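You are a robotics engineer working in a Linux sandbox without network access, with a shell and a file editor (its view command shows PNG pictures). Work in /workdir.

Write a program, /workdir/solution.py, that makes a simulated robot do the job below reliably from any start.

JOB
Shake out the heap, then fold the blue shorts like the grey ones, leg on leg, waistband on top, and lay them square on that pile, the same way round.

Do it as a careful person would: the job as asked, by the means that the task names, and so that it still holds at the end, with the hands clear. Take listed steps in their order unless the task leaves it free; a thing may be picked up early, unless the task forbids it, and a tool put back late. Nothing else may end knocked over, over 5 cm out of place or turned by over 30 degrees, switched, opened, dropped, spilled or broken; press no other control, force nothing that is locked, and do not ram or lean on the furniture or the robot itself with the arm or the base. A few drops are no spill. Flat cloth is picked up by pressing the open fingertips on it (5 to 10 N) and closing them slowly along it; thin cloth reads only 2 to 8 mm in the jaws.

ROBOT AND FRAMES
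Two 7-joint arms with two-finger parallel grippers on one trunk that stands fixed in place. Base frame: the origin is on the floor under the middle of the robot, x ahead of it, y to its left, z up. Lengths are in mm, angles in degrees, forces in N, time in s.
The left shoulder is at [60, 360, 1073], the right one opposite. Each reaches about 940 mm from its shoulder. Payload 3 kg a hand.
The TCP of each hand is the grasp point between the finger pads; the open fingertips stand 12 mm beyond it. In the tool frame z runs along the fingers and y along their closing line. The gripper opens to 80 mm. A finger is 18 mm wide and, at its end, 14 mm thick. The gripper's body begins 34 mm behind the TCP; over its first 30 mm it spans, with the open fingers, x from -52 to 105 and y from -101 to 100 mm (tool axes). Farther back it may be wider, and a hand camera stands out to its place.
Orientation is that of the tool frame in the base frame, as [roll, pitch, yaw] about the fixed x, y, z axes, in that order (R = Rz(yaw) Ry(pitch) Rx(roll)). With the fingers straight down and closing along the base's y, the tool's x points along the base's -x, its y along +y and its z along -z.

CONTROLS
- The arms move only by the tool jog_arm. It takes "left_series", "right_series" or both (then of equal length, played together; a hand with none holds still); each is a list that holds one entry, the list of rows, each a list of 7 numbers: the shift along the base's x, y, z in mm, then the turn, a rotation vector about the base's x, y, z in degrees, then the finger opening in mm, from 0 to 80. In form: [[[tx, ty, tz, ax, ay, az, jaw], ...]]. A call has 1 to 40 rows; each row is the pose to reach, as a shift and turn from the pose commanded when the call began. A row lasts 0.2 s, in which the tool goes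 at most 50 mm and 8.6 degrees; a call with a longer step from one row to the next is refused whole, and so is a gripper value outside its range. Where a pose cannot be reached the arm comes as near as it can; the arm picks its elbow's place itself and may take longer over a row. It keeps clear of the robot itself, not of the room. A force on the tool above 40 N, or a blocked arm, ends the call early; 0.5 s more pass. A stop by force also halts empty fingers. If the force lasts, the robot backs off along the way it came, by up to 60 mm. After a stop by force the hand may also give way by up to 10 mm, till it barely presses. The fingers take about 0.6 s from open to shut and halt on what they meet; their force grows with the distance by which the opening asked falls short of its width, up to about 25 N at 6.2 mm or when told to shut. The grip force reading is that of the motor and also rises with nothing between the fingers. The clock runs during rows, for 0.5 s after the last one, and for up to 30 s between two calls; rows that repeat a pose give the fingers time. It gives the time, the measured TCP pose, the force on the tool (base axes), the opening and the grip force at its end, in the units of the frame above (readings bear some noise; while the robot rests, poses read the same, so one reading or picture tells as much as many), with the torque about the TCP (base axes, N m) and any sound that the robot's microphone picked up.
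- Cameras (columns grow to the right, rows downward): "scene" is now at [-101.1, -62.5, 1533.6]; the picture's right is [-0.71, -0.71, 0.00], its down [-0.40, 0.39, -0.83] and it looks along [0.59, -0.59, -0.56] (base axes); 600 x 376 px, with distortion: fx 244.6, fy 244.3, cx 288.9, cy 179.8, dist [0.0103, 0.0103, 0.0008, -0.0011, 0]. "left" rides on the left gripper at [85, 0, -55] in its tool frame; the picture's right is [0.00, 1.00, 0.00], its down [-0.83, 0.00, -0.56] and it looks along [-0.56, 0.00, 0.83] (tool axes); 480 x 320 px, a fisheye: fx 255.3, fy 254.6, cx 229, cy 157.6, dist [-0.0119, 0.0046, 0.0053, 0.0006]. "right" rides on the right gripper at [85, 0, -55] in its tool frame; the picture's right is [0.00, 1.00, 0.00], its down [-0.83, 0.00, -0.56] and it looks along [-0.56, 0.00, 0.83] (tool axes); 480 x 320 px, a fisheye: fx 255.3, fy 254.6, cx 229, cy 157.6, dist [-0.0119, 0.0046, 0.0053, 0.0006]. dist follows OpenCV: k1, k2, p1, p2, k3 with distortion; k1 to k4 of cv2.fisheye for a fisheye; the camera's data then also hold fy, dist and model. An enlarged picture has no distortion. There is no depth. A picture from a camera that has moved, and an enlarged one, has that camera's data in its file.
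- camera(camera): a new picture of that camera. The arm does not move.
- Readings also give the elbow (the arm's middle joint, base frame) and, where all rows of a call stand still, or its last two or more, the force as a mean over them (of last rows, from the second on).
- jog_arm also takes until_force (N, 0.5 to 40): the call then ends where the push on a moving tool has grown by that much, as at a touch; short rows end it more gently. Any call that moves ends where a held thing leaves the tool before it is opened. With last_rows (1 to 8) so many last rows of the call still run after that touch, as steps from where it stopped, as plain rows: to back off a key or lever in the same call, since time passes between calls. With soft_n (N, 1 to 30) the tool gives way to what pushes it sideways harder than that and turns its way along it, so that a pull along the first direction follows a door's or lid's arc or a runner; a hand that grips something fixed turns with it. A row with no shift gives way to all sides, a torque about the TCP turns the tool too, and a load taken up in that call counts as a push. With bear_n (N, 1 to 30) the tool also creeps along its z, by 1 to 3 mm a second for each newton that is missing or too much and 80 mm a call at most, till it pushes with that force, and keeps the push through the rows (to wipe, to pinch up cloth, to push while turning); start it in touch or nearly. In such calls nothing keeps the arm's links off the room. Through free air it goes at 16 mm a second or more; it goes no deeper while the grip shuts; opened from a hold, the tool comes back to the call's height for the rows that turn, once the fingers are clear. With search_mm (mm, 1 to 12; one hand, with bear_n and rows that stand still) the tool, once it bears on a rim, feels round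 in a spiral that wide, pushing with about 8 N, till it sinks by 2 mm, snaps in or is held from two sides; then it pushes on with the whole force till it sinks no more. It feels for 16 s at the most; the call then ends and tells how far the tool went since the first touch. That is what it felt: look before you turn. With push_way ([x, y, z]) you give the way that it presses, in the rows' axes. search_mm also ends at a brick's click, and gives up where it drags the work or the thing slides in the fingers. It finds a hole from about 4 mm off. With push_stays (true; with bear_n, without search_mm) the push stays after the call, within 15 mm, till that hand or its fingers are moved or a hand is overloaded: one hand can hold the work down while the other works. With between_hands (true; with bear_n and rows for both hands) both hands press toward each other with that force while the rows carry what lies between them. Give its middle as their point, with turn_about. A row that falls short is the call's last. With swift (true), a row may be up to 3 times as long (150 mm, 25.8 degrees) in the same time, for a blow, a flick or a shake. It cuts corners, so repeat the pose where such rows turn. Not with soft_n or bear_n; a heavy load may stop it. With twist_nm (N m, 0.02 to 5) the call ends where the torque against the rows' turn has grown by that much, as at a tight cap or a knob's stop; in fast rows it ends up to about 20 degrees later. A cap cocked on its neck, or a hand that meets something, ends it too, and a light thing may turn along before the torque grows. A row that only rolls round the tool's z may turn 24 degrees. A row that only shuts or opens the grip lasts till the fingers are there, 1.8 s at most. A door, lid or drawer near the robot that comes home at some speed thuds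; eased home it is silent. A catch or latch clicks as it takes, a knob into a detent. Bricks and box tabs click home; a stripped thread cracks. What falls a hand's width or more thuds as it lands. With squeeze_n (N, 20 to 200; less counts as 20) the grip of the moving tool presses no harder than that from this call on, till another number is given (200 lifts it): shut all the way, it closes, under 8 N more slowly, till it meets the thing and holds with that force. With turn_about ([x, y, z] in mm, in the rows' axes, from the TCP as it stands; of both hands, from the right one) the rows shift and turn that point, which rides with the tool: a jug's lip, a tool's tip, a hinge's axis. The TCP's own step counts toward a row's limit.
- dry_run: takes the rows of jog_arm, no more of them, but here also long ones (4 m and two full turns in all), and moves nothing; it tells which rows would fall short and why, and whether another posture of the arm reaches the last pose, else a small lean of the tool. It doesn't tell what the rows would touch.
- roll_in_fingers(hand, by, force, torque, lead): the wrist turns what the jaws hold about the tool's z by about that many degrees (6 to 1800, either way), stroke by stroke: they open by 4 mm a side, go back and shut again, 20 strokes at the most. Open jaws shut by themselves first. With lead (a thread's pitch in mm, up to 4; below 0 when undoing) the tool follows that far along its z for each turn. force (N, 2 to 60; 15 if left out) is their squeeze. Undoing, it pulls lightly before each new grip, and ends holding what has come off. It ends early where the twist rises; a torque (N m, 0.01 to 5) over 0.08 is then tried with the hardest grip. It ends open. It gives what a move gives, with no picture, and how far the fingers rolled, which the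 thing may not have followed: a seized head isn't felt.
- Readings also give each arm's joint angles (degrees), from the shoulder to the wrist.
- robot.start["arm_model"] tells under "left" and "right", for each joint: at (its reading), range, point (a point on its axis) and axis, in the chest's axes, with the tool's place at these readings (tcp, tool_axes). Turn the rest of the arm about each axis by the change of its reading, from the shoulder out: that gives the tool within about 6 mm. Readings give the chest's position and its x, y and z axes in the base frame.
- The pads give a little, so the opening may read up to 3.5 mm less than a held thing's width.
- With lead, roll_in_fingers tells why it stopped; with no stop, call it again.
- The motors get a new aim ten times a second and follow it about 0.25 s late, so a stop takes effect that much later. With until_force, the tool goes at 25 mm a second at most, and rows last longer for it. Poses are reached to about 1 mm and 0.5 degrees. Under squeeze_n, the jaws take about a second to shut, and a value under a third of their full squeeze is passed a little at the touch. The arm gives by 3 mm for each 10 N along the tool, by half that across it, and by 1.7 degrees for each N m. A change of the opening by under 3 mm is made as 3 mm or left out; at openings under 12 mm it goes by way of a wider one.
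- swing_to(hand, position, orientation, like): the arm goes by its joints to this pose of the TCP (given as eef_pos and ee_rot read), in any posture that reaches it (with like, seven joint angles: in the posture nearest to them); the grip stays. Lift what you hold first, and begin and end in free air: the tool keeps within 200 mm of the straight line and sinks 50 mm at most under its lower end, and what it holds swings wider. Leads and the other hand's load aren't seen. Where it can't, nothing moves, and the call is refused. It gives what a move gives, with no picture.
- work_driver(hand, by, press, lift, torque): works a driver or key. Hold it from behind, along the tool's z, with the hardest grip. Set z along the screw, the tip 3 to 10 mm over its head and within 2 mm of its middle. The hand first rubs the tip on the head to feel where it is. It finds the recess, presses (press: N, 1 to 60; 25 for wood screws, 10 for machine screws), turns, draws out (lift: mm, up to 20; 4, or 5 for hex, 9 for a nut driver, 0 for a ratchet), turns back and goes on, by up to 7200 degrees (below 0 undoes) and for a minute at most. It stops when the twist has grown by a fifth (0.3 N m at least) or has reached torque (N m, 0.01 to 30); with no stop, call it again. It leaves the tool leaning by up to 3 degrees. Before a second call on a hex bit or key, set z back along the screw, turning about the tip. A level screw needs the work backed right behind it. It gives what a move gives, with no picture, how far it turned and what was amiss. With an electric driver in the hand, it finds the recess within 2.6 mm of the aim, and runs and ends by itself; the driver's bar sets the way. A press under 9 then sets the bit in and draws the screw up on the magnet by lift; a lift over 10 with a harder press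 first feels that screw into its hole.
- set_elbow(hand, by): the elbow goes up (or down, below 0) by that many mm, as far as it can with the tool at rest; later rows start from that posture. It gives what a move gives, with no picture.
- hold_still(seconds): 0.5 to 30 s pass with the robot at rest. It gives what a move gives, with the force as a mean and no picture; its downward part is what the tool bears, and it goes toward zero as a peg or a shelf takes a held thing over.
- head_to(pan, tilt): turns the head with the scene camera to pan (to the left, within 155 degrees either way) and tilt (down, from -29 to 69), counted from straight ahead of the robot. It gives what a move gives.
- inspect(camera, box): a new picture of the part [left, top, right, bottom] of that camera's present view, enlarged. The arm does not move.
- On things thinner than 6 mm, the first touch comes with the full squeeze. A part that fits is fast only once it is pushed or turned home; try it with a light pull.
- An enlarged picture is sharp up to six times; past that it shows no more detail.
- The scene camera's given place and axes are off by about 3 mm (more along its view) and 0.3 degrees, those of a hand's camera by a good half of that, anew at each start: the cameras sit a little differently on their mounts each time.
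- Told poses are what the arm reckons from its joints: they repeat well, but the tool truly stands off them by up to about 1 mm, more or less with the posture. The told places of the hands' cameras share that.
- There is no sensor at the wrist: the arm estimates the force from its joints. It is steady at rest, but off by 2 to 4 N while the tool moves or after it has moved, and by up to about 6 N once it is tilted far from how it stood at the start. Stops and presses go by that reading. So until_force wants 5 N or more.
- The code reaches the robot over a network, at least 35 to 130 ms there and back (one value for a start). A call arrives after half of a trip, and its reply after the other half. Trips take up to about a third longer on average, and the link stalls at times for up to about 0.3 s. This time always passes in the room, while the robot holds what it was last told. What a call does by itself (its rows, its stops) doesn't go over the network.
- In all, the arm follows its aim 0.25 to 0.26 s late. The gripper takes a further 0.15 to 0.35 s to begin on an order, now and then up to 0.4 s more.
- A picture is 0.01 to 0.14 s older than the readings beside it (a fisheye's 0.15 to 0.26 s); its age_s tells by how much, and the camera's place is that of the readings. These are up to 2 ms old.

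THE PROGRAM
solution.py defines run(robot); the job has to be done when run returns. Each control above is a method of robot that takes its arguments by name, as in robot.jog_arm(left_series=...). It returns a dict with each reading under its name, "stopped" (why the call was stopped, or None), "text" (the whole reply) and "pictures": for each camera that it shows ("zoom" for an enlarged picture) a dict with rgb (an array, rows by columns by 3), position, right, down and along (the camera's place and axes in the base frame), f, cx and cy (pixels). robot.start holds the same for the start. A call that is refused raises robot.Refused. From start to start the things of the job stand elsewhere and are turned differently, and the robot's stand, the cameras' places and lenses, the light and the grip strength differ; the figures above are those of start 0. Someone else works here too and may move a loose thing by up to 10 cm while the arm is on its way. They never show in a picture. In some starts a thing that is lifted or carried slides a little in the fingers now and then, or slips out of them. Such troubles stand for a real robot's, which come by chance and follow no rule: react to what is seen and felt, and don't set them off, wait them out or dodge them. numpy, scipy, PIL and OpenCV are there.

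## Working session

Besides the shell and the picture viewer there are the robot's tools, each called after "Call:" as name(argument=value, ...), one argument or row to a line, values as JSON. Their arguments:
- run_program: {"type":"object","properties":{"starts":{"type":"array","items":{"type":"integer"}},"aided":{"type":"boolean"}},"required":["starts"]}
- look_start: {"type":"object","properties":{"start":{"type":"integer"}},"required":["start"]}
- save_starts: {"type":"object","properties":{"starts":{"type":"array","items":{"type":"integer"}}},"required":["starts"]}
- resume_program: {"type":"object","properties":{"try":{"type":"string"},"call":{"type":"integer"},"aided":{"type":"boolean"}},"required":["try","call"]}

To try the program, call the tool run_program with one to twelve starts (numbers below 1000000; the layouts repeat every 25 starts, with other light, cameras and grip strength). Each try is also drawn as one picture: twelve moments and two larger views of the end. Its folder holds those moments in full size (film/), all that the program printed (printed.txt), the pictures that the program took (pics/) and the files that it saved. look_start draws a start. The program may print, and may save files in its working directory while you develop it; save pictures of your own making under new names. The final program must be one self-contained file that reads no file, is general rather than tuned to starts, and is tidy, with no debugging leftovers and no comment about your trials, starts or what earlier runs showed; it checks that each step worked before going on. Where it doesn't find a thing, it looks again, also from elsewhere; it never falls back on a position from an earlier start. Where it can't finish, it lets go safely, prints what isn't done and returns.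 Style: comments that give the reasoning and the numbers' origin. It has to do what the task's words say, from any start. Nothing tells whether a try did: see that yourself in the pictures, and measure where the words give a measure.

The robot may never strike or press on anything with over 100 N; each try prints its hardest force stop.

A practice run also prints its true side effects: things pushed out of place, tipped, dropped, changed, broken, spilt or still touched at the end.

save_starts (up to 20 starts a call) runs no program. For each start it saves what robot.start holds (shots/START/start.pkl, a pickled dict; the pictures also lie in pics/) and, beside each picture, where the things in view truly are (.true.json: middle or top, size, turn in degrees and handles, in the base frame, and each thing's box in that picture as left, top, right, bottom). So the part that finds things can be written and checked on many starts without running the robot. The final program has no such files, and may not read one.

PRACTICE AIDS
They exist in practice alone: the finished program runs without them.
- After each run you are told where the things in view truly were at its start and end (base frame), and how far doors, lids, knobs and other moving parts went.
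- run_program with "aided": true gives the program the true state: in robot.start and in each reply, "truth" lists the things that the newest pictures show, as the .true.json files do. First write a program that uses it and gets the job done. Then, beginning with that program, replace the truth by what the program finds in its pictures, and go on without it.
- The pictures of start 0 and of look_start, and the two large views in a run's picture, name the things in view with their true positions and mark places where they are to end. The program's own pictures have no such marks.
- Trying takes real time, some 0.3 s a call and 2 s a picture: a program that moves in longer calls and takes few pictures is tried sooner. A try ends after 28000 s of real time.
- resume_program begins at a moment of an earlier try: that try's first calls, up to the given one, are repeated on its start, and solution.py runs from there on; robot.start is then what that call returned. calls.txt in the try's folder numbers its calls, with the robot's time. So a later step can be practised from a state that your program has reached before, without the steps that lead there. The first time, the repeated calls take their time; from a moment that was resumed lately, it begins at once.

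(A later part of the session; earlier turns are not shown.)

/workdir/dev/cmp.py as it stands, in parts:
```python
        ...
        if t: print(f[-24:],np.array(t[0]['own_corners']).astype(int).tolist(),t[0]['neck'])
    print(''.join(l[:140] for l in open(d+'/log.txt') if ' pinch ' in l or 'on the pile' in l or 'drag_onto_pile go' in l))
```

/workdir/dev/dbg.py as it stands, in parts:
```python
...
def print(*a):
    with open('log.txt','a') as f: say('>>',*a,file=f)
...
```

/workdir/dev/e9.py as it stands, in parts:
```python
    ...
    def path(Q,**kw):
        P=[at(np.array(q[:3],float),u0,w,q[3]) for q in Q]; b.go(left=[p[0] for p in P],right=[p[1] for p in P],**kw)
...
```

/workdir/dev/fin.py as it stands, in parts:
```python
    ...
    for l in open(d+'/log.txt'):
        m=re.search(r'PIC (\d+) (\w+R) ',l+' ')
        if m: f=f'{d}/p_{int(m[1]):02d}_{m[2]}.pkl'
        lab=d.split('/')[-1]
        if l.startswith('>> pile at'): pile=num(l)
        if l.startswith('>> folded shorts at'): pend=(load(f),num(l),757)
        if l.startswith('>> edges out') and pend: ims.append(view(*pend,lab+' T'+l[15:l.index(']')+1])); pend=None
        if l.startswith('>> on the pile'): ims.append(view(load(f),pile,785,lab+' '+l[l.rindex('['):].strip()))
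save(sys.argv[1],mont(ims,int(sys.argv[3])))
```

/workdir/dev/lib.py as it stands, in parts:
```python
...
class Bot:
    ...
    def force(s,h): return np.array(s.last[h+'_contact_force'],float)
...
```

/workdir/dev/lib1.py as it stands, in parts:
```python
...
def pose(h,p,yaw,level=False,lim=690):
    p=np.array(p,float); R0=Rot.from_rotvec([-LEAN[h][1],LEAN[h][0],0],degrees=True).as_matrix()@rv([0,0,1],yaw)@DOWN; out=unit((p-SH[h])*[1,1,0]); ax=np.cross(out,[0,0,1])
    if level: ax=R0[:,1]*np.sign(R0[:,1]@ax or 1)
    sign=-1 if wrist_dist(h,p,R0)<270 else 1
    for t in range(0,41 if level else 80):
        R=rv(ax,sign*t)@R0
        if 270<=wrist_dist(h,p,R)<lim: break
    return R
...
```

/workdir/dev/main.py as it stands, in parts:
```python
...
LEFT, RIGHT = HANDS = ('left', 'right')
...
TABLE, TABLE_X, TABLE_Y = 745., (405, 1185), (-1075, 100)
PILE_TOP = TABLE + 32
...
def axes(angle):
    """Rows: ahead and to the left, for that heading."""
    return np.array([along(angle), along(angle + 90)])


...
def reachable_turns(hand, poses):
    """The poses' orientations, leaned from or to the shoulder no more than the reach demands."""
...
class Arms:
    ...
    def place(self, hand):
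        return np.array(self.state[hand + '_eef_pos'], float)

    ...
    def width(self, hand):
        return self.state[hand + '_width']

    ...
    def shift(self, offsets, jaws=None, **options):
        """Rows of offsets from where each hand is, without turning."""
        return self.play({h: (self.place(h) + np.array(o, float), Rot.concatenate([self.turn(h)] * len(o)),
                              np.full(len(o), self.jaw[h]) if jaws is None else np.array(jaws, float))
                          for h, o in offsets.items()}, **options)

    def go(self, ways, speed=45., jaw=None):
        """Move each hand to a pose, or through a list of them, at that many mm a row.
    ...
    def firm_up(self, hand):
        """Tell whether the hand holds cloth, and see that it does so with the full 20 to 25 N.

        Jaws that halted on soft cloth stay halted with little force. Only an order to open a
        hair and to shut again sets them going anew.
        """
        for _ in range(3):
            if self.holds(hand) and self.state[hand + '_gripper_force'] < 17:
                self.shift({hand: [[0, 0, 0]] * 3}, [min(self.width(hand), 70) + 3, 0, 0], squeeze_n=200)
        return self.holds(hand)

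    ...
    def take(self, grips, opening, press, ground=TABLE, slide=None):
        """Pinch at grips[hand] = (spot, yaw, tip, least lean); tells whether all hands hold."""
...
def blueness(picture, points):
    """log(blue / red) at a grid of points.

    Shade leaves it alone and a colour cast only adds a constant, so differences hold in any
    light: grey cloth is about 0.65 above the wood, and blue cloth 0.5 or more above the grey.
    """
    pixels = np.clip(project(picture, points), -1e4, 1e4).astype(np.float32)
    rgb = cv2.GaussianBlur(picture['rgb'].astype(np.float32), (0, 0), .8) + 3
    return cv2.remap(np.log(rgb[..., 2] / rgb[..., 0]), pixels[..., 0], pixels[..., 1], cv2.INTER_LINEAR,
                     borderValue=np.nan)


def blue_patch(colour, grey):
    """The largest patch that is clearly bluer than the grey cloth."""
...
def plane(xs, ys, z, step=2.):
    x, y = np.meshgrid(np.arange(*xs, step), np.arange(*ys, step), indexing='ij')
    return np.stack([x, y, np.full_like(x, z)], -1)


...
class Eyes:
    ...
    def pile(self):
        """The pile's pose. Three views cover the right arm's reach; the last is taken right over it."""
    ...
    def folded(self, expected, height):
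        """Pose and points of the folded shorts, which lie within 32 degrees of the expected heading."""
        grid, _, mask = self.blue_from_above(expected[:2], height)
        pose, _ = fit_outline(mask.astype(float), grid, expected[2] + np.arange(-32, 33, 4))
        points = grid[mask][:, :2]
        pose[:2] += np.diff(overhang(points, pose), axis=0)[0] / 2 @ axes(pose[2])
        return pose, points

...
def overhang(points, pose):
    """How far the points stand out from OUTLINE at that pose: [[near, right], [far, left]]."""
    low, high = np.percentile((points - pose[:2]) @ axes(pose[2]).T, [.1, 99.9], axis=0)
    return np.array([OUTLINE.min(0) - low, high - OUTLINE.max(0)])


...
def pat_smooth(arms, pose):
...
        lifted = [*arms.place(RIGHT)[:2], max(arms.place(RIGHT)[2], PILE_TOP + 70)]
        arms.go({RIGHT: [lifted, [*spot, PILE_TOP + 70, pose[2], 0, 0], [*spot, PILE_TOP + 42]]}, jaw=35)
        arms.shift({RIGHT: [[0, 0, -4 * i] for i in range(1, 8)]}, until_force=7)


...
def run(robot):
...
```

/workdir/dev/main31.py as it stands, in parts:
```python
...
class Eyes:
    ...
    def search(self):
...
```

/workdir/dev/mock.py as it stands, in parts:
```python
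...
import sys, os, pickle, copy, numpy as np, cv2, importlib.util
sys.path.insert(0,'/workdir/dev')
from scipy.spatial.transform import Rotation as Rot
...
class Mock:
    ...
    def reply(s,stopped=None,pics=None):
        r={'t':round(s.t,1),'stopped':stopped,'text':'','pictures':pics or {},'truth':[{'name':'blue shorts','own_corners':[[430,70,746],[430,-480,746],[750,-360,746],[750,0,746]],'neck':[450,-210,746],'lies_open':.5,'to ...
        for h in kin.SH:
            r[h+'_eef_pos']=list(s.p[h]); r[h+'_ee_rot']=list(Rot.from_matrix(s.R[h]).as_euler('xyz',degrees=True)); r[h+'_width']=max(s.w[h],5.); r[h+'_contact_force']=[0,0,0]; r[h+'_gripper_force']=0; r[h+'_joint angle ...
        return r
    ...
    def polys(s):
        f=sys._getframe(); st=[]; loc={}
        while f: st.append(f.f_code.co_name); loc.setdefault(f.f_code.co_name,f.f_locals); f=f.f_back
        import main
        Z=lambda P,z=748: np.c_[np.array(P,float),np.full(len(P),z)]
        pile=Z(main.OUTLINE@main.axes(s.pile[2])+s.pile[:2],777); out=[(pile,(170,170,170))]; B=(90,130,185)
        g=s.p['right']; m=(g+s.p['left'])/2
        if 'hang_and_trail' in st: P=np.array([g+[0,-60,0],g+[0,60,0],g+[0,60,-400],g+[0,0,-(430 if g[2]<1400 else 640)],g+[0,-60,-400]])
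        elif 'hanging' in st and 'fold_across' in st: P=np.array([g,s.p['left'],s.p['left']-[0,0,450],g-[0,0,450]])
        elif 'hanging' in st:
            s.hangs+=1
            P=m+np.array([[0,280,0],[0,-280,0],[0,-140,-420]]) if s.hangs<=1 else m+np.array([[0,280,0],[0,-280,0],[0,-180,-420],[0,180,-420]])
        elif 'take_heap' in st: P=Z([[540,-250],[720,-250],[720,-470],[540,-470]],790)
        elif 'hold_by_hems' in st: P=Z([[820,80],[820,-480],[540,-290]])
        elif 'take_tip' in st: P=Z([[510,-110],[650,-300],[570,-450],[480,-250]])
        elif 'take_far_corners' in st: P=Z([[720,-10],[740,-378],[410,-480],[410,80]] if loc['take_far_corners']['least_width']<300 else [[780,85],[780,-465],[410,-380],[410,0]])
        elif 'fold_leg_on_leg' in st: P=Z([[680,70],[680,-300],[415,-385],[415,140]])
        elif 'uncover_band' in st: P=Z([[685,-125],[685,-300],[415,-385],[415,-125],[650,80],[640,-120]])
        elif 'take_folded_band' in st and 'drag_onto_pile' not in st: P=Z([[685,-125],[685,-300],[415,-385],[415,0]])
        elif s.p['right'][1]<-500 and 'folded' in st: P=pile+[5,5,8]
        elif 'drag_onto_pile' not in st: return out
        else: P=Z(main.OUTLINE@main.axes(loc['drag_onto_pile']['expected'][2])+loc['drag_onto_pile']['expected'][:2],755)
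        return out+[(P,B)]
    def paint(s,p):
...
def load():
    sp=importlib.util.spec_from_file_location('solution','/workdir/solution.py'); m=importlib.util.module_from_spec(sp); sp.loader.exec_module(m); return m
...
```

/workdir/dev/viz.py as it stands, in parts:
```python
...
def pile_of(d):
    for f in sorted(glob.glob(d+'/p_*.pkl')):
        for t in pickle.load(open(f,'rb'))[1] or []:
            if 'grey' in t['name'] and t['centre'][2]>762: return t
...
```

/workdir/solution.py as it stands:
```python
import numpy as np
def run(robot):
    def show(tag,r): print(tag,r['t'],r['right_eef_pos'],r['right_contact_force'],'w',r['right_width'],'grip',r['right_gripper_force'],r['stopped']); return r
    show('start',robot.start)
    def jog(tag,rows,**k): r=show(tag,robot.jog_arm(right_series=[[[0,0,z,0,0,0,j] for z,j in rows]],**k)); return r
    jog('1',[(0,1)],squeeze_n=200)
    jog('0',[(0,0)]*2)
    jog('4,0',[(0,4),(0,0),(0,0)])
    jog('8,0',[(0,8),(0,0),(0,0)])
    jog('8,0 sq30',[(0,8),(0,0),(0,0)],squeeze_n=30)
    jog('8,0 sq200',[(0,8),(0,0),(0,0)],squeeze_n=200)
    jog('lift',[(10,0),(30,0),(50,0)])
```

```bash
        arms.release([RIGHT])
    else:
        raise Trouble('the side seam could not be pinched')
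    # The arc ends 22 mm short of the mirror point, which the bend takes up. It is flatter than a
    # half circle, so as not to drag the lower half, and bows towards the robot, to slacken the leg.
    arc = [[*(middle + (11 + (reach - 11) * np.cos(t)) * across - 70 * np.sin(t) * along(heading)),
            TABLE + 36 + 115 * np.sin(t), heading, -20 * t / np.pi, 0] for t in np.linspace(0, np.pi, 9)]
    arms.go({RIGHT: arc}, 30)
    arms.check_hold([RIGHT])
    arms.release([RIGHT], 40, (*(-55 * across), -6))
    arms.park([RIGHT])
    return np.r_[right, heading]


def uncover_band(arms, eyes, corner):
    """The upper leg trails behind its waistband; draw it back if it lies where the fingers must go.

    It shows 228 mm from the band's corner: past the folded band's 185 mm and the fold's bulge.
    """
    for inset in 18, 26:
        ahead, aside = axes(corner[2]) @ (eyes.on_table(5) - corner[:2]).T
        edge = ahead[abs(aside - 228) < 8].max(initial=-np.inf)
        if edge < -80:
            return
        print(f'the upper leg ends {-edge:.0f} mm short of the waistband: drawing it back')
        grip, goal = corner[:2] + [[edge - inset, 228], [-175, 205]] @ axes(corner[2])
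        if arms.take({LEFT: (grip, corner[2] - 90, 4, 0)}, 60, 8):
            arms.go({LEFT: [[*(.7 * grip + .3 * goal), TABLE + 55], [*goal, TABLE + 45]]}, 30)
        arms.release([LEFT], 50, (-20, 0, 90))
        arms.park([LEFT])


def take_folded_band(arms, eyes, corner):
    """Pinch the doubled waistband at both ends; through all its layers the jaws read 4 mm or more."""
    for deeper in 0, 8, 16:
        local = (eyes.on_table(8) - corner[:2]) @ axes(corner[2]).T
        fold, ends = corner[:2] + far_corners(local[(local[:, 1] > -18) & (local[:, 1] < 205)]) @ axes(corner[2])
        width = np.linalg.norm(fold - ends)
        print(f'folded waistband: {width:.0f} mm wide')
        if not 140 < width < 215:
            raise Trouble(f'the folded waistband is {width:.0f} mm wide')
        # Leaning 17 degrees apart, the two grippers' bodies have room only 140 mm from each other.
        grips = edge_grips(fold, ends, 22 + deeper, (18, 24), 17)
        if all(arms.take({hand: grips[hand]}, opening, 10) and arms.width(hand) >= 4
               for hand, opening in ((RIGHT, 76), (LEFT, 70))):
            return
        arms.release(HANDS, 60)
        arms.park()
    raise Trouble('the folded waistband could not be pinched')


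def fold_across(arms, splay):
    """Shake the legs onto each other, lay them down and bring the waistband over them.

    The lower half is laid along FOLD_HEADING, the upper one turned from it by splay.
    """
    def carry(points, speed, heading=FOLD_HEADING):
        """Points are (ahead of the fold line, height, share of the tilt).

        The legs flare to one side and would hang askew; with the waistband tilted by 9 degrees
        and moved 25 mm to that side the hem comes down level and the folded edge straight.
        """
        ways = {hand: [] for hand in HANDS}
        for ahead, height, share in points:
            cos, sin = along(9 * share)
            for hand in HANDS:
                x, y, z = ([ahead, -height * sin - 25 * share, height]
                           + OUTWARD[hand] * span / 2 * np.array([sin * cos, cos * cos, sin]))
                ways[hand].append([*(FOLD_LINE + [x, y] @ axes(heading)), TABLE + z,
                                   heading - 90 * OUTWARD[hand] - 9 * share, 0, 17])
        arms.go(ways, speed)
        arms.check_hold(HANDS)

    arms.go({h: arms.place(h) + [-30, 0, 115] for h in HANDS})
    span = np.linalg.norm((arms.place(LEFT) - arms.place(RIGHT))[:2]) - 4
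    arms.go({h: [520, -110 + OUTWARD[h] * span / 2, TABLE + 525, -90 * OUTWARD[h], 0, 17] for h in HANDS})
    span = arms.tighten(40, 3) - 6
    carry([(52, 525, 1)], 45)
    arms.shake(HANDS, (*(.5 * along(FOLD_HEADING)), .85))
    # A dip of the hem on the table stops the swinging. The hands then draw back faster than they
    # sink, so that the hem is trailed flat and doesn't buckle under.
    carry([(337, 525, 1), (337, 470, 1), (337, 520, 1)], 45)
    carry([(242, 455, 1), (2, 300, .15), (-103, 250, 0)], 30)
    # An arc about the fold line, of about half the shorts' length, leaves the lower half at rest.
    carry([(-13, 230, 0), (52, 205, 0), (137, 145, 0), (207, 70, 0), (227, 28, 0)], 25, FOLD_HEADING + splay)
    arms.release(HANDS, 50, (*(20 * along(FOLD_HEADING)), 90))
    arms.park([LEFT])


def fold_to_size(arms, eyes, corner):
    """Fold across, again if need be, till the shorts have the pile's size; returns their pose and points."""
    expected = np.r_[FOLD_LINE + [127, -35] @ axes(FOLD_HEADING), FOLD_HEADING]
    splay = 3
    for _ in range(3):
        take_folded_band(arms, eyes, corner)
        fold_across(arms, splay)
        pose, points = eyes.folded(expected, TABLE + 10)
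        size, bare = np.ptp(OUTLINE, axis=0) + overhang(points, pose).sum(0), bare_area(points, pose)
        print(f'folded: {size[0]:.0f} mm long, {size[1]:.0f} mm wide, {bare} cm2 of the outline bare')
        # With no time to begin again, a rougher fold on the pile is better than none.
        slack = SIZE_SLACK + (15 if arms.state['t'] > LAST_BEGINNING else 0)
        if (abs(size - SIZE) <= slack).all() and bare <= 6:
            return pose, points
        if abs(size - SIZE).max() > 70:
            break
        # A degree of splay moves the waistband, 227 mm from the fold, 4 mm sideways.
        splay = np.clip(splay + (SIZE[1] - size[1]) / 4, -1, 7)
        corner = np.r_[FOLD_LINE + [254, -92] @ axes(FOLD_HEADING), FOLD_HEADING]
        arms.park([RIGHT])
    raise Trouble("the folded shorts do not have the pile's size and shape")


# ---------------------------------------------------------------- onto the pile

def tow_onto_pile(arms, pose, points, pile):
    """Tow the folded shorts by the fold's right corner: lifted by one hand, they would fall open."""
    local = (points - pose[:2]) @ axes(pose[2]).T
    aside = local[local[:, 0] < local[:, 0].min() + 40, 1].min() + 32
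    grip = np.array([local[abs(local[:, 1] - aside) < 8, 0].min() + 28, aside])
    # The hand moves 20 mm inwards while it closes: the upper finger then stays on its spot of
    # cloth, and the outer one, tipped down to the wood, slips under all the layers.
    slide = 20 * along(pose[2])
    if not arms.take({RIGHT: (pose[:2] + grip @ axes(pose[2]) - slide, pose[2] + 90, 12, 0)}, 50, 10, TABLE + 10, slide):
        raise Trouble('the folded shorts could not be pinched')
    # They follow like a trailer. Its axle, the point that never slides sideways, lies beyond their
    # centre of weight, (-20, 17), by the squared radius of gyration, 10300 mm2, over the arm.
    arm = grip - [-20, 17]
    hitch = np.linalg.norm(arm) + 10300 / np.linalg.norm(arm)
    first, last = pose[2] + bearing(arm), pile[2] + bearing(arm) - 1
    # The pinched corner shortens the cloth a little, and the spare width belongs on the right.
    goal = pile[:2] + (grip + [-9, -8]) @ axes(pile[2])
    # The axle runs along a smooth curve, whose last 70 mm are straight, at the pile's heading.
    ends = [arms.place(RIGHT)[:2] - hitch * along(first), goal - (hitch + 70) * along(last)]
    length = np.linalg.norm(ends[1] - ends[0])
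    curve = CubicHermiteSpline([0, 1], ends, [length * along(first), length * along(last)])
    way = []
    for t in np.linspace(0, 1, 17):
        turn = wrap(bearing(curve(t, 1)) - first)
        way.append([*(curve(t) + hitch * along(first + turn)), TABLE + 62, pose[2] + 90 + turn, 20, 0])
    arms.go({RIGHT: way + [[*goal, PILE_TOP + 28]]}, 20)
    arms.check_hold([RIGHT])
    arms.release([RIGHT], 60, (*(25 * along(last)), 110))


def pat_smooth(arms, pose):
    """Press down, with 7 N, where the cloth springs up: both folds and the waistband's pinched corner."""
    for spot in pose[:2] + [(-112, -85), (-112, 5), (-112, 95), (-45, 90), (25, 90), (110, -25)] @ axes(pose[2]):
        lifted = [*arms.place(RIGHT)[:2], max(arms.place(RIGHT)[2], PILE_TOP + 70)]
        arms.go({RIGHT: [lifted, [*spot, PILE_TOP + 70, pose[2], 0, 0], [*spot, PILE_TOP + 42]]}, jaw=35)
        arms.shift({RIGHT: [[0, 0, -4 * i] for i in range(1, 8)]}, until_force=7)


def lay_on_pile(arms, eyes, pose, points):
    """Returns what is amiss with the shorts on the pile, or None. The hand ends high above them."""
    pile = eyes.pile()
    print(f'folded shorts at {pose.round(1)}, pile at {pile.round(1)}')
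    tow_onto_pile(arms, pose, points, pile)
    pat_smooth(arms, eyes.folded(pile, PILE_TOP + 8)[0])
    points, grey = eyes.on_pile(pile)
    out, bare = overhang(points, pile), bare_area(points, pile)
    report = (f'edges out by {out.ravel().round()} mm (near, right, far, left), '
              f'{bare} cm2 of the pile bare, {grey:.0f} cm2 of it showing beside')
    print('on the pile:', report)
    return None if (out >= LEAST_OUT).all() and (out <= MOST_OUT).all() and bare <= 6 and grey < 25 else report


# ---------------------------------------------------------------- the job

def put_down(arms):
    """Lower whatever is held onto the middle of the work place and park both hands, open."""
    holder = next((hand for hand in (RIGHT, LEFT) if arms.holds(hand)), None)
    for hand in sorted(HANDS, key=lambda hand: hand == holder):
        if hand != holder:
            arms.shift({hand: [[0, 0, 0]]}, [80])
        arms.reset(hand)
        if hand == holder:
            # High enough first for the whole length to clear the table's edge.
            arms.go({hand: [[560, -100, TABLE + 680, -90 * OUTWARD[hand], 0, 0],
                            [640, -140, TABLE + 500], [640, -200, TABLE + 110]]})
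            arms.release([hand])
        arms.park([hand])


def run(robot):
    arms = Arms(robot)
    eyes = Eyes(robot, arms)
    # A ValueError comes from a picture with no cloth in the strip where a step measures it.
    failures = (Trouble, robot.Refused, ValueError)
    for attempt in range(8):
        try:
            undone = 'shaken out, folded or laid on the pile'
            take_heap(arms, eyes, attempt == 0)
            shake_out(arms, eyes)
            undone = 'folded or laid on the pile'
            corner = fold_leg_on_leg(arms, eyes)
            uncover_band(arms, eyes, corner)
            pose, points = fold_to_size(arms, eyes, corner)
            undone = 'laid square on the pile'
            amiss = lay_on_pile(arms, eyes, pose, points)
            if not amiss:
                print('done: the shorts lie folded on the pile')
                return
        except failures as trouble:
            print('trouble:', trouble)
            try:
                put_down(arms)
            except failures as trouble:
                print('trouble in putting the shorts down:', trouble)
                arms.shift({h: [[0, 0, 0]] for h in HANDS}, [80])
        if arms.state['t'] > LAST_BEGINNING:
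            break
    print(f'not done: the shorts are not {undone}')
EOF
grep -n "ptp" dev/main.py | head; python3 -c "import numpy; print(numpy.__version__)"; awk 'length>120' dev/main.py
```

```text
578:        bottom, aside = np.ptp(offset[drop > drop.max() - 100]), offset[drop > drop.max() - 20].mean()
799:        size, bare = np.ptp(OUTLINE, axis=0) + overhang(points, pose).sum(0), bare_area(points, pose)
2.3.5
    if not arms.take({RIGHT: (pose[:2] + grip @ axes(pose[2]) - slide, pose[2] + 90, 12, 0)}, 50, 10, TABLE + 10, slide):
```

```bash
cd /workdir; python3 - <<'E'
s=open('dev/main.py').read()
s=s.replace('''        Jaws that halted on soft cloth stay halted with little force. Only an order to open a
        hair and to shut again sets them going anew.''','''        Jaws that halted on soft cloth may stay so with little force. Only a changed order (3 mm
        is the least that counts) and then "shut" again sets them going anew.''')
s=s.replace("[min(self.width(hand), 70) + 3, 0, 0]","[4, 0, 0]")
s=s.replace("""    if not arms.take({RIGHT: (pose[:2] + grip @ axes(pose[2]) - slide, pose[2] + 90, 12, 0)}, 50, 10, TABLE + 10, slide):""","""    spot = pose[:2] + grip @ axes(pose[2]) - slide
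    if not arms.take({RIGHT: (spot, pose[2] + 90, 12, 0)}, 50, 10, TABLE + 10, slide):""")
open('dev/main.py','w').write(s)
m=open('dev/mock.py').read()
m=m.replace("r[h+'_gripper_force']=0","r[h+'_gripper_force']=22 if s.n%5 else 5")
a=m.index("        elif 'take_folded_band' in st and"); b=m.index("        return out+[(P,B)]")
m=m[:a]+"""        elif 'take_folded_band' in st: P=Z([[685,-125],[685,-300],[415,-385],[415,0]]) if loc['take_folded_band']['corner'][2]<25 else Z(np.array([[0,0],[0,182],[-270,182],[-270,-100]])@main.axes(30)+loc['take_folded_band']['corner'][:2])
        elif 'lay_on_pile' in st and 'pile' not in st: P=Z((main.OUTLINE*[1.04,1.08]+[0,-7 if s.t>400 else 25])@main.axes(s.pile[2])+s.pile[:2],785); s.onpile=True
        elif 'fold_to_size' not in st: return out
        else: P=Z(main.OUTLINE*[1.04,1.08 if loc['fold_to_size']['splay']!=3 else 1]@main.axes(30)+loc['fold_to_size']['expected'][:2],755)
"""+m[b:]
m=m.replace("        elif 'take_heap' in st: P=","        elif 'take_heap' in st and getattr(s,'onpile',0): P=pile+[0,0,8]\n        elif 'take_heap' in st: P=")
open('dev/mock.py','w').write(m)
E
cp dev/main.py solution.py; rm -f /tmp/mock/*; time python3 dev/mock.py 0 7 3 2>&1 | tail -120
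```

```text
hanging from one hand: 429 mm long
hanging from one hand: 627 mm long
two corners held: 562 mm apart, hanging 414 mm deep, 135 mm wide at the bottom, lowest -133 mm off the middle
two corners held: 612 mm apart, hanging 420 mm deep, 405 mm wide at the bottom, lowest 1 mm off the middle
far edge: 363 mm wide, bulging by 3 mm
waistband held: 350 mm between the hands
laid out: the waistband is 366 mm wide
the upper leg ends 37 mm short of the waistband: drawing it back
the upper leg ends 37 mm short of the waistband: drawing it back
folded waistband: 170 mm wide
folded: 273 mm long, 281 mm wide, 0 cm2 of the outline bare
folded waistband: 178 mm wide
folded: 273 mm long, 302 mm wide, 0 cm2 of the outline bare
folded shorts at [ 619.1 -123.6   30.1], pile at [ 620.4 -709.9    6. ]
on the pile: edges out by [  5. -13.   5.  36.] mm (near, right, far, left), 0 cm2 of the pile bare, 0 cm2 of it showing beside
hanging from one hand: 429 mm long
hanging from one hand: 627 mm long
two corners held: 562 mm apart, hanging 420 mm deep, 402 mm wide at the bottom, lowest 1 mm off the middle
far edge: 363 mm wide, bulging by 3 mm
waistband held: 350 mm between the hands
laid out: the waistband is 366 mm wide
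the upper leg ends 37 mm short of the waistband: drawing it back
the upper leg ends 37 mm short of the waistband: drawing it back
folded waistband: 170 mm wide
folded: 273 mm long, 281 mm wide, 0 cm2 of the outline bare
folded waistband: 178 mm wide
folded: 273 mm long, 302 mm wide, 0 cm2 of the outline bare
folded shorts at [ 619.1 -123.6   30.3], pile at [ 620.4 -709.9    6. ]
on the pile: edges out by [ 5. 18.  5.  4.] mm (near, right, far, left), 0 cm2 of the pile bare, 0 cm2 of it showing beside
done: the shorts lie folded on the pile
total 732.2999999999992 322
hanging from one hand: 429 mm long
hanging from one hand: 621 mm long
two corners held: 564 mm apart, hanging 414 mm deep, 135 mm wide at the bottom, lowest -133 mm off the middle
two corners held: 612 mm apart, hanging 420 mm deep, 402 mm wide at the bottom, lowest 0 mm off the middle
far edge: 365 mm wide, bulging by 2 mm
waistband held: 350 mm between the hands
laid out: the waistband is 364 mm wide
the upper leg ends 38 mm short of the waistband: drawing it back
the upper leg ends 38 mm short of the waistband: drawing it back
folded waistband: 170 mm wide
folded: 273 mm long, 281 mm wide, 0 cm2 of the outline bare
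folded waistband: 180 mm wide
folded: 273 mm long, 302 mm wide, 0 cm2 of the outline bare
folded shorts at [ 619.1 -123.6   30.1], pile at [ 6.344e+02 -8.162e+02 -1.000e-01]
on the pile: edges out by [  5. -14.   4.  36.] mm (near, right, far, left), 0 cm2 of the pile bare, 0 cm2 of it showing beside
hanging from one hand: 429 mm long
hanging from one hand: 621 mm long
two corners held: 564 mm apart, hanging 420 mm deep, 402 mm wide at the bottom, lowest 2 mm off the middle
far edge: 365 mm wide, bulging by 2 mm
waistband held: 350 mm between the hands
laid out: the waistband is 364 mm wide
the upper leg ends 38 mm short of the waistband: drawing it back
the upper leg ends 38 mm short of the waistband: drawing it back
folded waistband: 170 mm wide
folded: 273 mm long, 281 mm wide, 0 cm2 of the outline bare
folded waistband: 180 mm wide
folded: 273 mm long, 302 mm wide, 0 cm2 of the outline bare
folded shorts at [ 619.1 -123.6   30.3], pile at [ 6.344e+02 -8.162e+02 -1.000e-01]
  MOCK body low right [ 744. -848.  799.] 783
on the pile: edges out by [ 5. 18.  4.  4.] mm (near, right, far, left), 0 cm2 of the pile bare, 0 cm2 of it showing beside
done: the shorts lie folded on the pile
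total 738.299999999999 326
hanging from one hand: 426 mm long
hanging from one hand: 624 mm long
two corners held: 563 mm apart, hanging 414 mm deep, 135 mm wide at the bottom, lowest -133 mm off the middle
two corners held: 612 mm apart, hanging 417 mm deep, 405 mm wide at the bottom, lowest 1 mm off the middle
far edge: 365 mm wide, bulging by 2 mm
waistband held: 350 mm between the hands
laid out: the waistband is 364 mm wide
the upper leg ends 38 mm short of the waistband: drawing it back
the upper leg ends 38 mm short of the waistband: drawing it back
folded waistband: 172 mm wide
folded: 273 mm long, 281 mm wide, 0 cm2 of the outline bare
folded waistband: 181 mm wide
folded: 273 mm long, 302 mm wide, 0 cm2 of the outline bare
folded shorts at [ 619.1 -123.6   30.1], pile at [ 688.3 -692.7   13.9]
on the pile: edges out by [  5. -13.   5.  37.] mm (near, right, far, left), 0 cm2 of the pile bare, 0 cm2 of it showing beside
hanging from one hand: 426 mm long
hanging from one hand: 624 mm long
two corners held: 563 mm apart, hanging 420 mm deep, 405 mm wide at the bottom, lowest -0 mm off the middle
far edge: 365 mm wide, bulging by 2 mm
waistband held: 350 mm between the hands
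laid out: the waistband is 364 mm wide
the upper leg ends 38 mm short of the waistband: drawing it back
the upper leg ends 38 mm short of the waistband: drawing it back
folded waistband: 172 mm wide
folded: 273 mm long, 281 mm wide, 0 cm2 of the outline bare
folded waistband: 181 mm wide
folded: 273 mm long, 302 mm wide, 0 cm2 of the outline bare
folded shorts at [ 619.1 -123.6   30.3], pile at [ 688.3 -692.7   13.9]
on the pile: edges out by [ 5. 18.  5.  4.] mm (near, right, far, left), 0 cm2 of the pile bare, 0 cm2 of it showing beside
done: the shorts lie folded on the pile
total 733.299999999999 326
real	1m14.194s
user	1m13.929s
sys	0m0.364s
```

```bash
cd /workdir; ls shots | wc -l; python3 - <<'E'
import sys,json,glob,numpy as np
sys.path.insert(0,'dev')
import main
for k in range(25):
    T=[t for f in glob.glob(f'shots/{k}/**/*scene*.true.json',recursive=True) for t in (lambda j: j if isinstance(j,list) else j.get('things',j))(json.load(open(f))) if 'grey' in t['name']]
    t=max(T,key=lambda t:t['centre'][2]); h=t['yaw']+90; c=np.array(t['centre'][:2])+[0,17]@main.axes(h)
    out=[]
    for sp in [(-112,-85),(25,90),(110,-25)]:
      for yaw in (h,h+180):
        p=np.r_[c+sp@main.axes(h),800,yaw,0,0]; R=main.reachable_turns('right',p[None])[0]
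        low=min((p[:3]+R.apply([x,y,z]))[2] for x in(-52,105) for y in(-100,100) for z in(-34,-64))
        out.append(f'{np.degrees(np.arccos(-R.apply([0,0,1])[2])):3.0f}/{low:.0f}')
    print(k,c.round(),round(h),*out)
E
```

```text
25
0 [ 621. -703.] 7 nan/834 nan/834 nan/834 nan/834 nan/834 nan/834<stdin>:12: RuntimeWarning: invalid value encountered in arccos
Traceback (most recent call last):
  File "<stdin>", line 6, in <module>
ValueError: max() iterable argument is empty
```

```bash
cd /workdir; cat dev/piles.py | head -20; python3 - <<'E'
import sys,json,glob,numpy as np
sys.path.insert(0,'dev')
import main,viz
seen={}
for k in range(25):
    for d in sorted(glob.glob(f'runs/*_start{k}')+glob.glob(f'runs/*_start{k+25}'))[::-1]:
        t=viz.pile_of(d)
        if t: break
    if not t: print(k,'none'); continue
    h=t['yaw']+90; c=np.array(t['centre'][:2])+[0,17]@main.axes(h)
    out=[]
    for sp in [(-112,-85),(25,90),(110,-25)]:
      for yaw in (h,h+180):
        p=np.r_[c+sp@main.axes(h),800,yaw,0,0]; R=main.reachable_turns('right',p[None])[0]
        low=min((p[:3]+R.apply([x,y,z]))[2] for x in(-52,105) for y in(-100,100) for z in(-34,-64))
        out.append(f'{np.degrees(np.arccos(min(1,-R.apply([0,0,1])[2]))):3.0f}/{low:.0f}')
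    print(k,c.round(),round(h),*out)
E
```

```text
import sys,glob,pickle,re
for d in sorted(glob.glob('/workdir/runs/'+sys.argv[1]),key=lambda d:[int(x) for x in re.findall(r'\d+',d)]):
    last=None; o=[]
    for f in sorted(glob.glob(d+'/p_*.pkl')):
        t=[(x['centre'],x['yaw']) for x in pickle.load(open(f,'rb'))[1] or [] if 'grey' in x['name'] and x['centre'][2]>762]
        if t and t!=last: o.append((f.split('/')[-1][2:-4],t)); last=t
    print(d.split('/')[-1],o)
0 [ 621. -703.] 7   0/834   0/834   0/834   0/834   0/834   0/834
1 [ 623. -707.] -6   0/834   0/834   0/834   0/834   0/834   0/834
2 [ 626. -783.] 9   0/834   0/834   0/834   0/834   8/814   8/820
3 [ 632. -697.] -1   0/834   0/834   0/834   0/834   0/834   0/834
4 [ 655. -679.] -1   0/834   0/834   0/834   0/834   2/829   2/831
5 [ 633. -783.] -10   0/834   0/834   0/834   0/834  14/800  14/812
6 [ 604. -779.] 15   0/834   0/834   0/834   0/834   0/834   0/834
7 [ 687. -687.] 14   0/834   0/834   0/834   0/834   9/812   9/818
8 [ 608. -700.] 13   0/834   0/834   0/834   0/834   0/834   0/834
9 [ 606. -797.] 14   0/834   0/834   0/834   0/834   3/826   3/828
10 [ 637. -809.] 0   0/834   0/834   0/834   0/834  18/787  18/801
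11 [ 610. -712.] -9   0/834   0/834   0/834   0/834   0/834   0/834
12 [ 612. -803.] 1   0/834   0/834   0/834   0/834   9/810   9/817
13 [ 626. -842.] -2   0/834   0/834   0/834   0/834  23/775  23/792
14 [ 591. -845.] 0   0/834   0/834   0/834   0/834  13/801  13/810
15 [ 602. -783.] 3   0/834   0/834   0/834   0/834   3/826   3/829
16 [ 603. -722.] -1   0/834   0/834   0/834   0/834   0/834   0/834
17 [ 666. -675.] 11   0/834   0/834   0/834   0/834   2/828   2/830
18 [ 600. -728.] 2   0/834   0/834   0/834   0/834   0/834   0/834
19 [ 575. -704.] 3   0/834   0/834   0/834   0/834   0/834   0/834
20 [ 692. -685.] -11   0/834   0/834   0/834   0/834  14/801  14/814
21 [ 633. -679.] 3   0/834   0/834   0/834   0/834   0/834   0/834
22 [ 579. -827.] 4   0/834   0/834   0/834   0/834   5/822   5/825
23 [ 596. -822.] -1   0/834   0/834   0/834   0/834  10/809  10/816
24 [ 596. -822.] -1   0/834   0/834   0/834   0/834  10/809  10/816
```

```bash
cd /workdir; python3 - <<'E'
s=open('dev/main.py').read()
a=s.index('def pat_smooth'); b=s.index('def lay_on_pile')
s=s[:a]+'''def pat_smooth(arms, pose, spots, ground):
    """Press with 7 N on these spots (ahead, to the left) of the folded shorts, where the cloth stands up."""
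    for spot in pose[:2] + spots @ axes(pose[2]):
        lifted = [*arms.place(RIGHT)[:2], max(arms.place(RIGHT)[2], ground + 70)]
        arms.go({RIGHT: [lifted, [*spot, ground + 70, pose[2], 0, 0], [*spot, ground + 42]]}, jaw=35)
        arms.shift({RIGHT: [[0, 0, -4 * i] for i in range(1, 8)]}, until_force=7)


'''+s[b:]
s=s.replace('''    pile = eyes.pile()
    print(f'folded shorts at''','''    # The waistband's pinched corner is patted here: on the pile it may be beyond upright reach.
    pat_smooth(arms, pose, [(110, -25)], TABLE)
    pile = eyes.pile()
    print(f'folded shorts at''')
s=s.replace('''    pat_smooth(arms, eyes.folded(pile, PILE_TOP + 8)[0])
''','''    along_folds = [(-112, -85), (-112, 5), (-112, 95), (-45, 90), (25, 90)]
    pat_smooth(arms, eyes.folded(pile, PILE_TOP + 8)[0], along_folds, PILE_TOP)
''')
s=s.replace("def run(robot):\n","def run(robot):\n    np.set_printoptions(suppress=True)\n")
open('dev/main.py','w').write(s)
E
cp dev/main.py solution.py; rm -f /tmp/mock/*; python3 dev/mock.py 7 2>&1 | grep -E "MOCK|pile|trouble|total|Error"
python3 - <<'E'
import sys,re,glob
sys.path.insert(0,'/workdir/dev')
from viz import *
import main
from scipy import ndimage as ndi
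num=lambda s:np.array([float(x) for x in s[s.index('[')+1:s.index(']')].split()])
for d in sorted(glob.glob('/workdir/runs/02[0-5]*')):
    for l in open(d+'/log.txt'):
        m=re.search(r'PIC (\d+) (\w+R) ',l+' ')
        if m: f=f'{d}/p_{int(m[1]):02d}_{m[2]}.pkl'
        if l.startswith('>> pile at'):
            pile=num(l); spot=pile
            grid=main.plane((max(spot[0] - 300, 385), spot[0] + 300), (spot[1] - 330, spot[1] + 330), 785)
            c=main.blueness(load(f),grid); grey=np.median(c[np.linalg.norm(grid[...,:2]-pile[:2],axis=-1)<90]); wood=np.nanpercentile(c,30)
        if l.startswith('>> on the pile'):
            c=main.blueness(load(f),grid); mask=main.blue_patch(c,grey); gap=ndi.distance_transform_edt(~mask,sampling=2)
            b=(gap>25)&(gap<50)&(grid[...,0]>425)
            print(d[-12:],round(grey-wood,2),round(np.median(c[mask])-grey,2),.04*(abs(c[b]-grey)<.12).sum(),np.percentile(c[b]-grey,[50,95,99]).round(2),main.overhang(grid[mask][:,:2],pile).ravel().round())
E
```

```text
folded shorts at [ 619.1 -123.6   30.1], pile at [ 634.4 -816.2   -0.1]
on the pile: edges out by [  5. -14.   4.  36.] mm (near, right, far, left), 0 cm2 of the pile bare, 0 cm2 of it showing beside
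folded shorts at [ 619.1 -123.6   30.3], pile at [ 634.4 -816.2   -0.1]
on the pile: edges out by [ 5. 18.  4.  4.] mm (near, right, far, left), 0 cm2 of the pile bare, 0 cm2 of it showing beside
done: the shorts lie folded on the pile
total 746.2999999999988 326
s/020_start0 0.61 0.46 0.0 [nan nan nan] [-0. -5. 25. 15.]
s/020_start2 0.62 0.49 0.0 [nan nan nan] [ 9. 14.  1.  4.]
s/020_start6 0.65 0.51 0.16 [nan nan nan] [ -1.  -9.   4. 130.]
s/020_start8 0.62 0.48 7.5200000000000005 [-0.63 -0.2  -0.07] [ -4.  -2.   0. 168.]
/021_start13 0.61 0.5 3.24 [nan nan nan] [-3. -2. 15.  1.]
/021_start15 0.62 0.49 11.6 [nan nan nan] [10. 15. 10.  1.]
/021_start19 0.69 0.41 0.0 [nan nan nan] [-0. -3. 14.  8.]
/021_start21 0.6 0.46 4.08 [-0.62 -0.43 -0.06] [-1.  8. 12. 17.]
/021_start23 0.61 0.52 0.28 [-0.66 -0.42 -0.4 ] [ 7. 16. 15.  5.]
/022_start13 0.61 0.5 3.2 [nan nan nan] [-4. -2. 15.  0.]
/023_start13 0.59 0.48 4.32 [nan nan nan] [-7. -1. 15.  4.]
s/025_start2 0.63 0.49 0.0 [nan nan nan] [ 7.  6.  9. -5.]
s/025_start6 0.65 0.51 0.0 [nan nan nan] [16.  9. -3.  5.]
s/025_start7 0.6 0.46 0.0 [nan nan nan] [-1.  6. 16. -4.]
s/025_start9 0.55 0.45 0.0 [nan nan nan] [ -9. -11.  -0.   5.]
```

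```bash
cd /workdir; sed -i 's/and blue cloth 0.5 or more above the grey\./and blue cloth about 0.5 above the grey./' dev/main.py; cp dev/main.py solution.py; cp dev/main.py dev/main32.py; python3 -m py_compile solution.py
```

```text
(no output)
```

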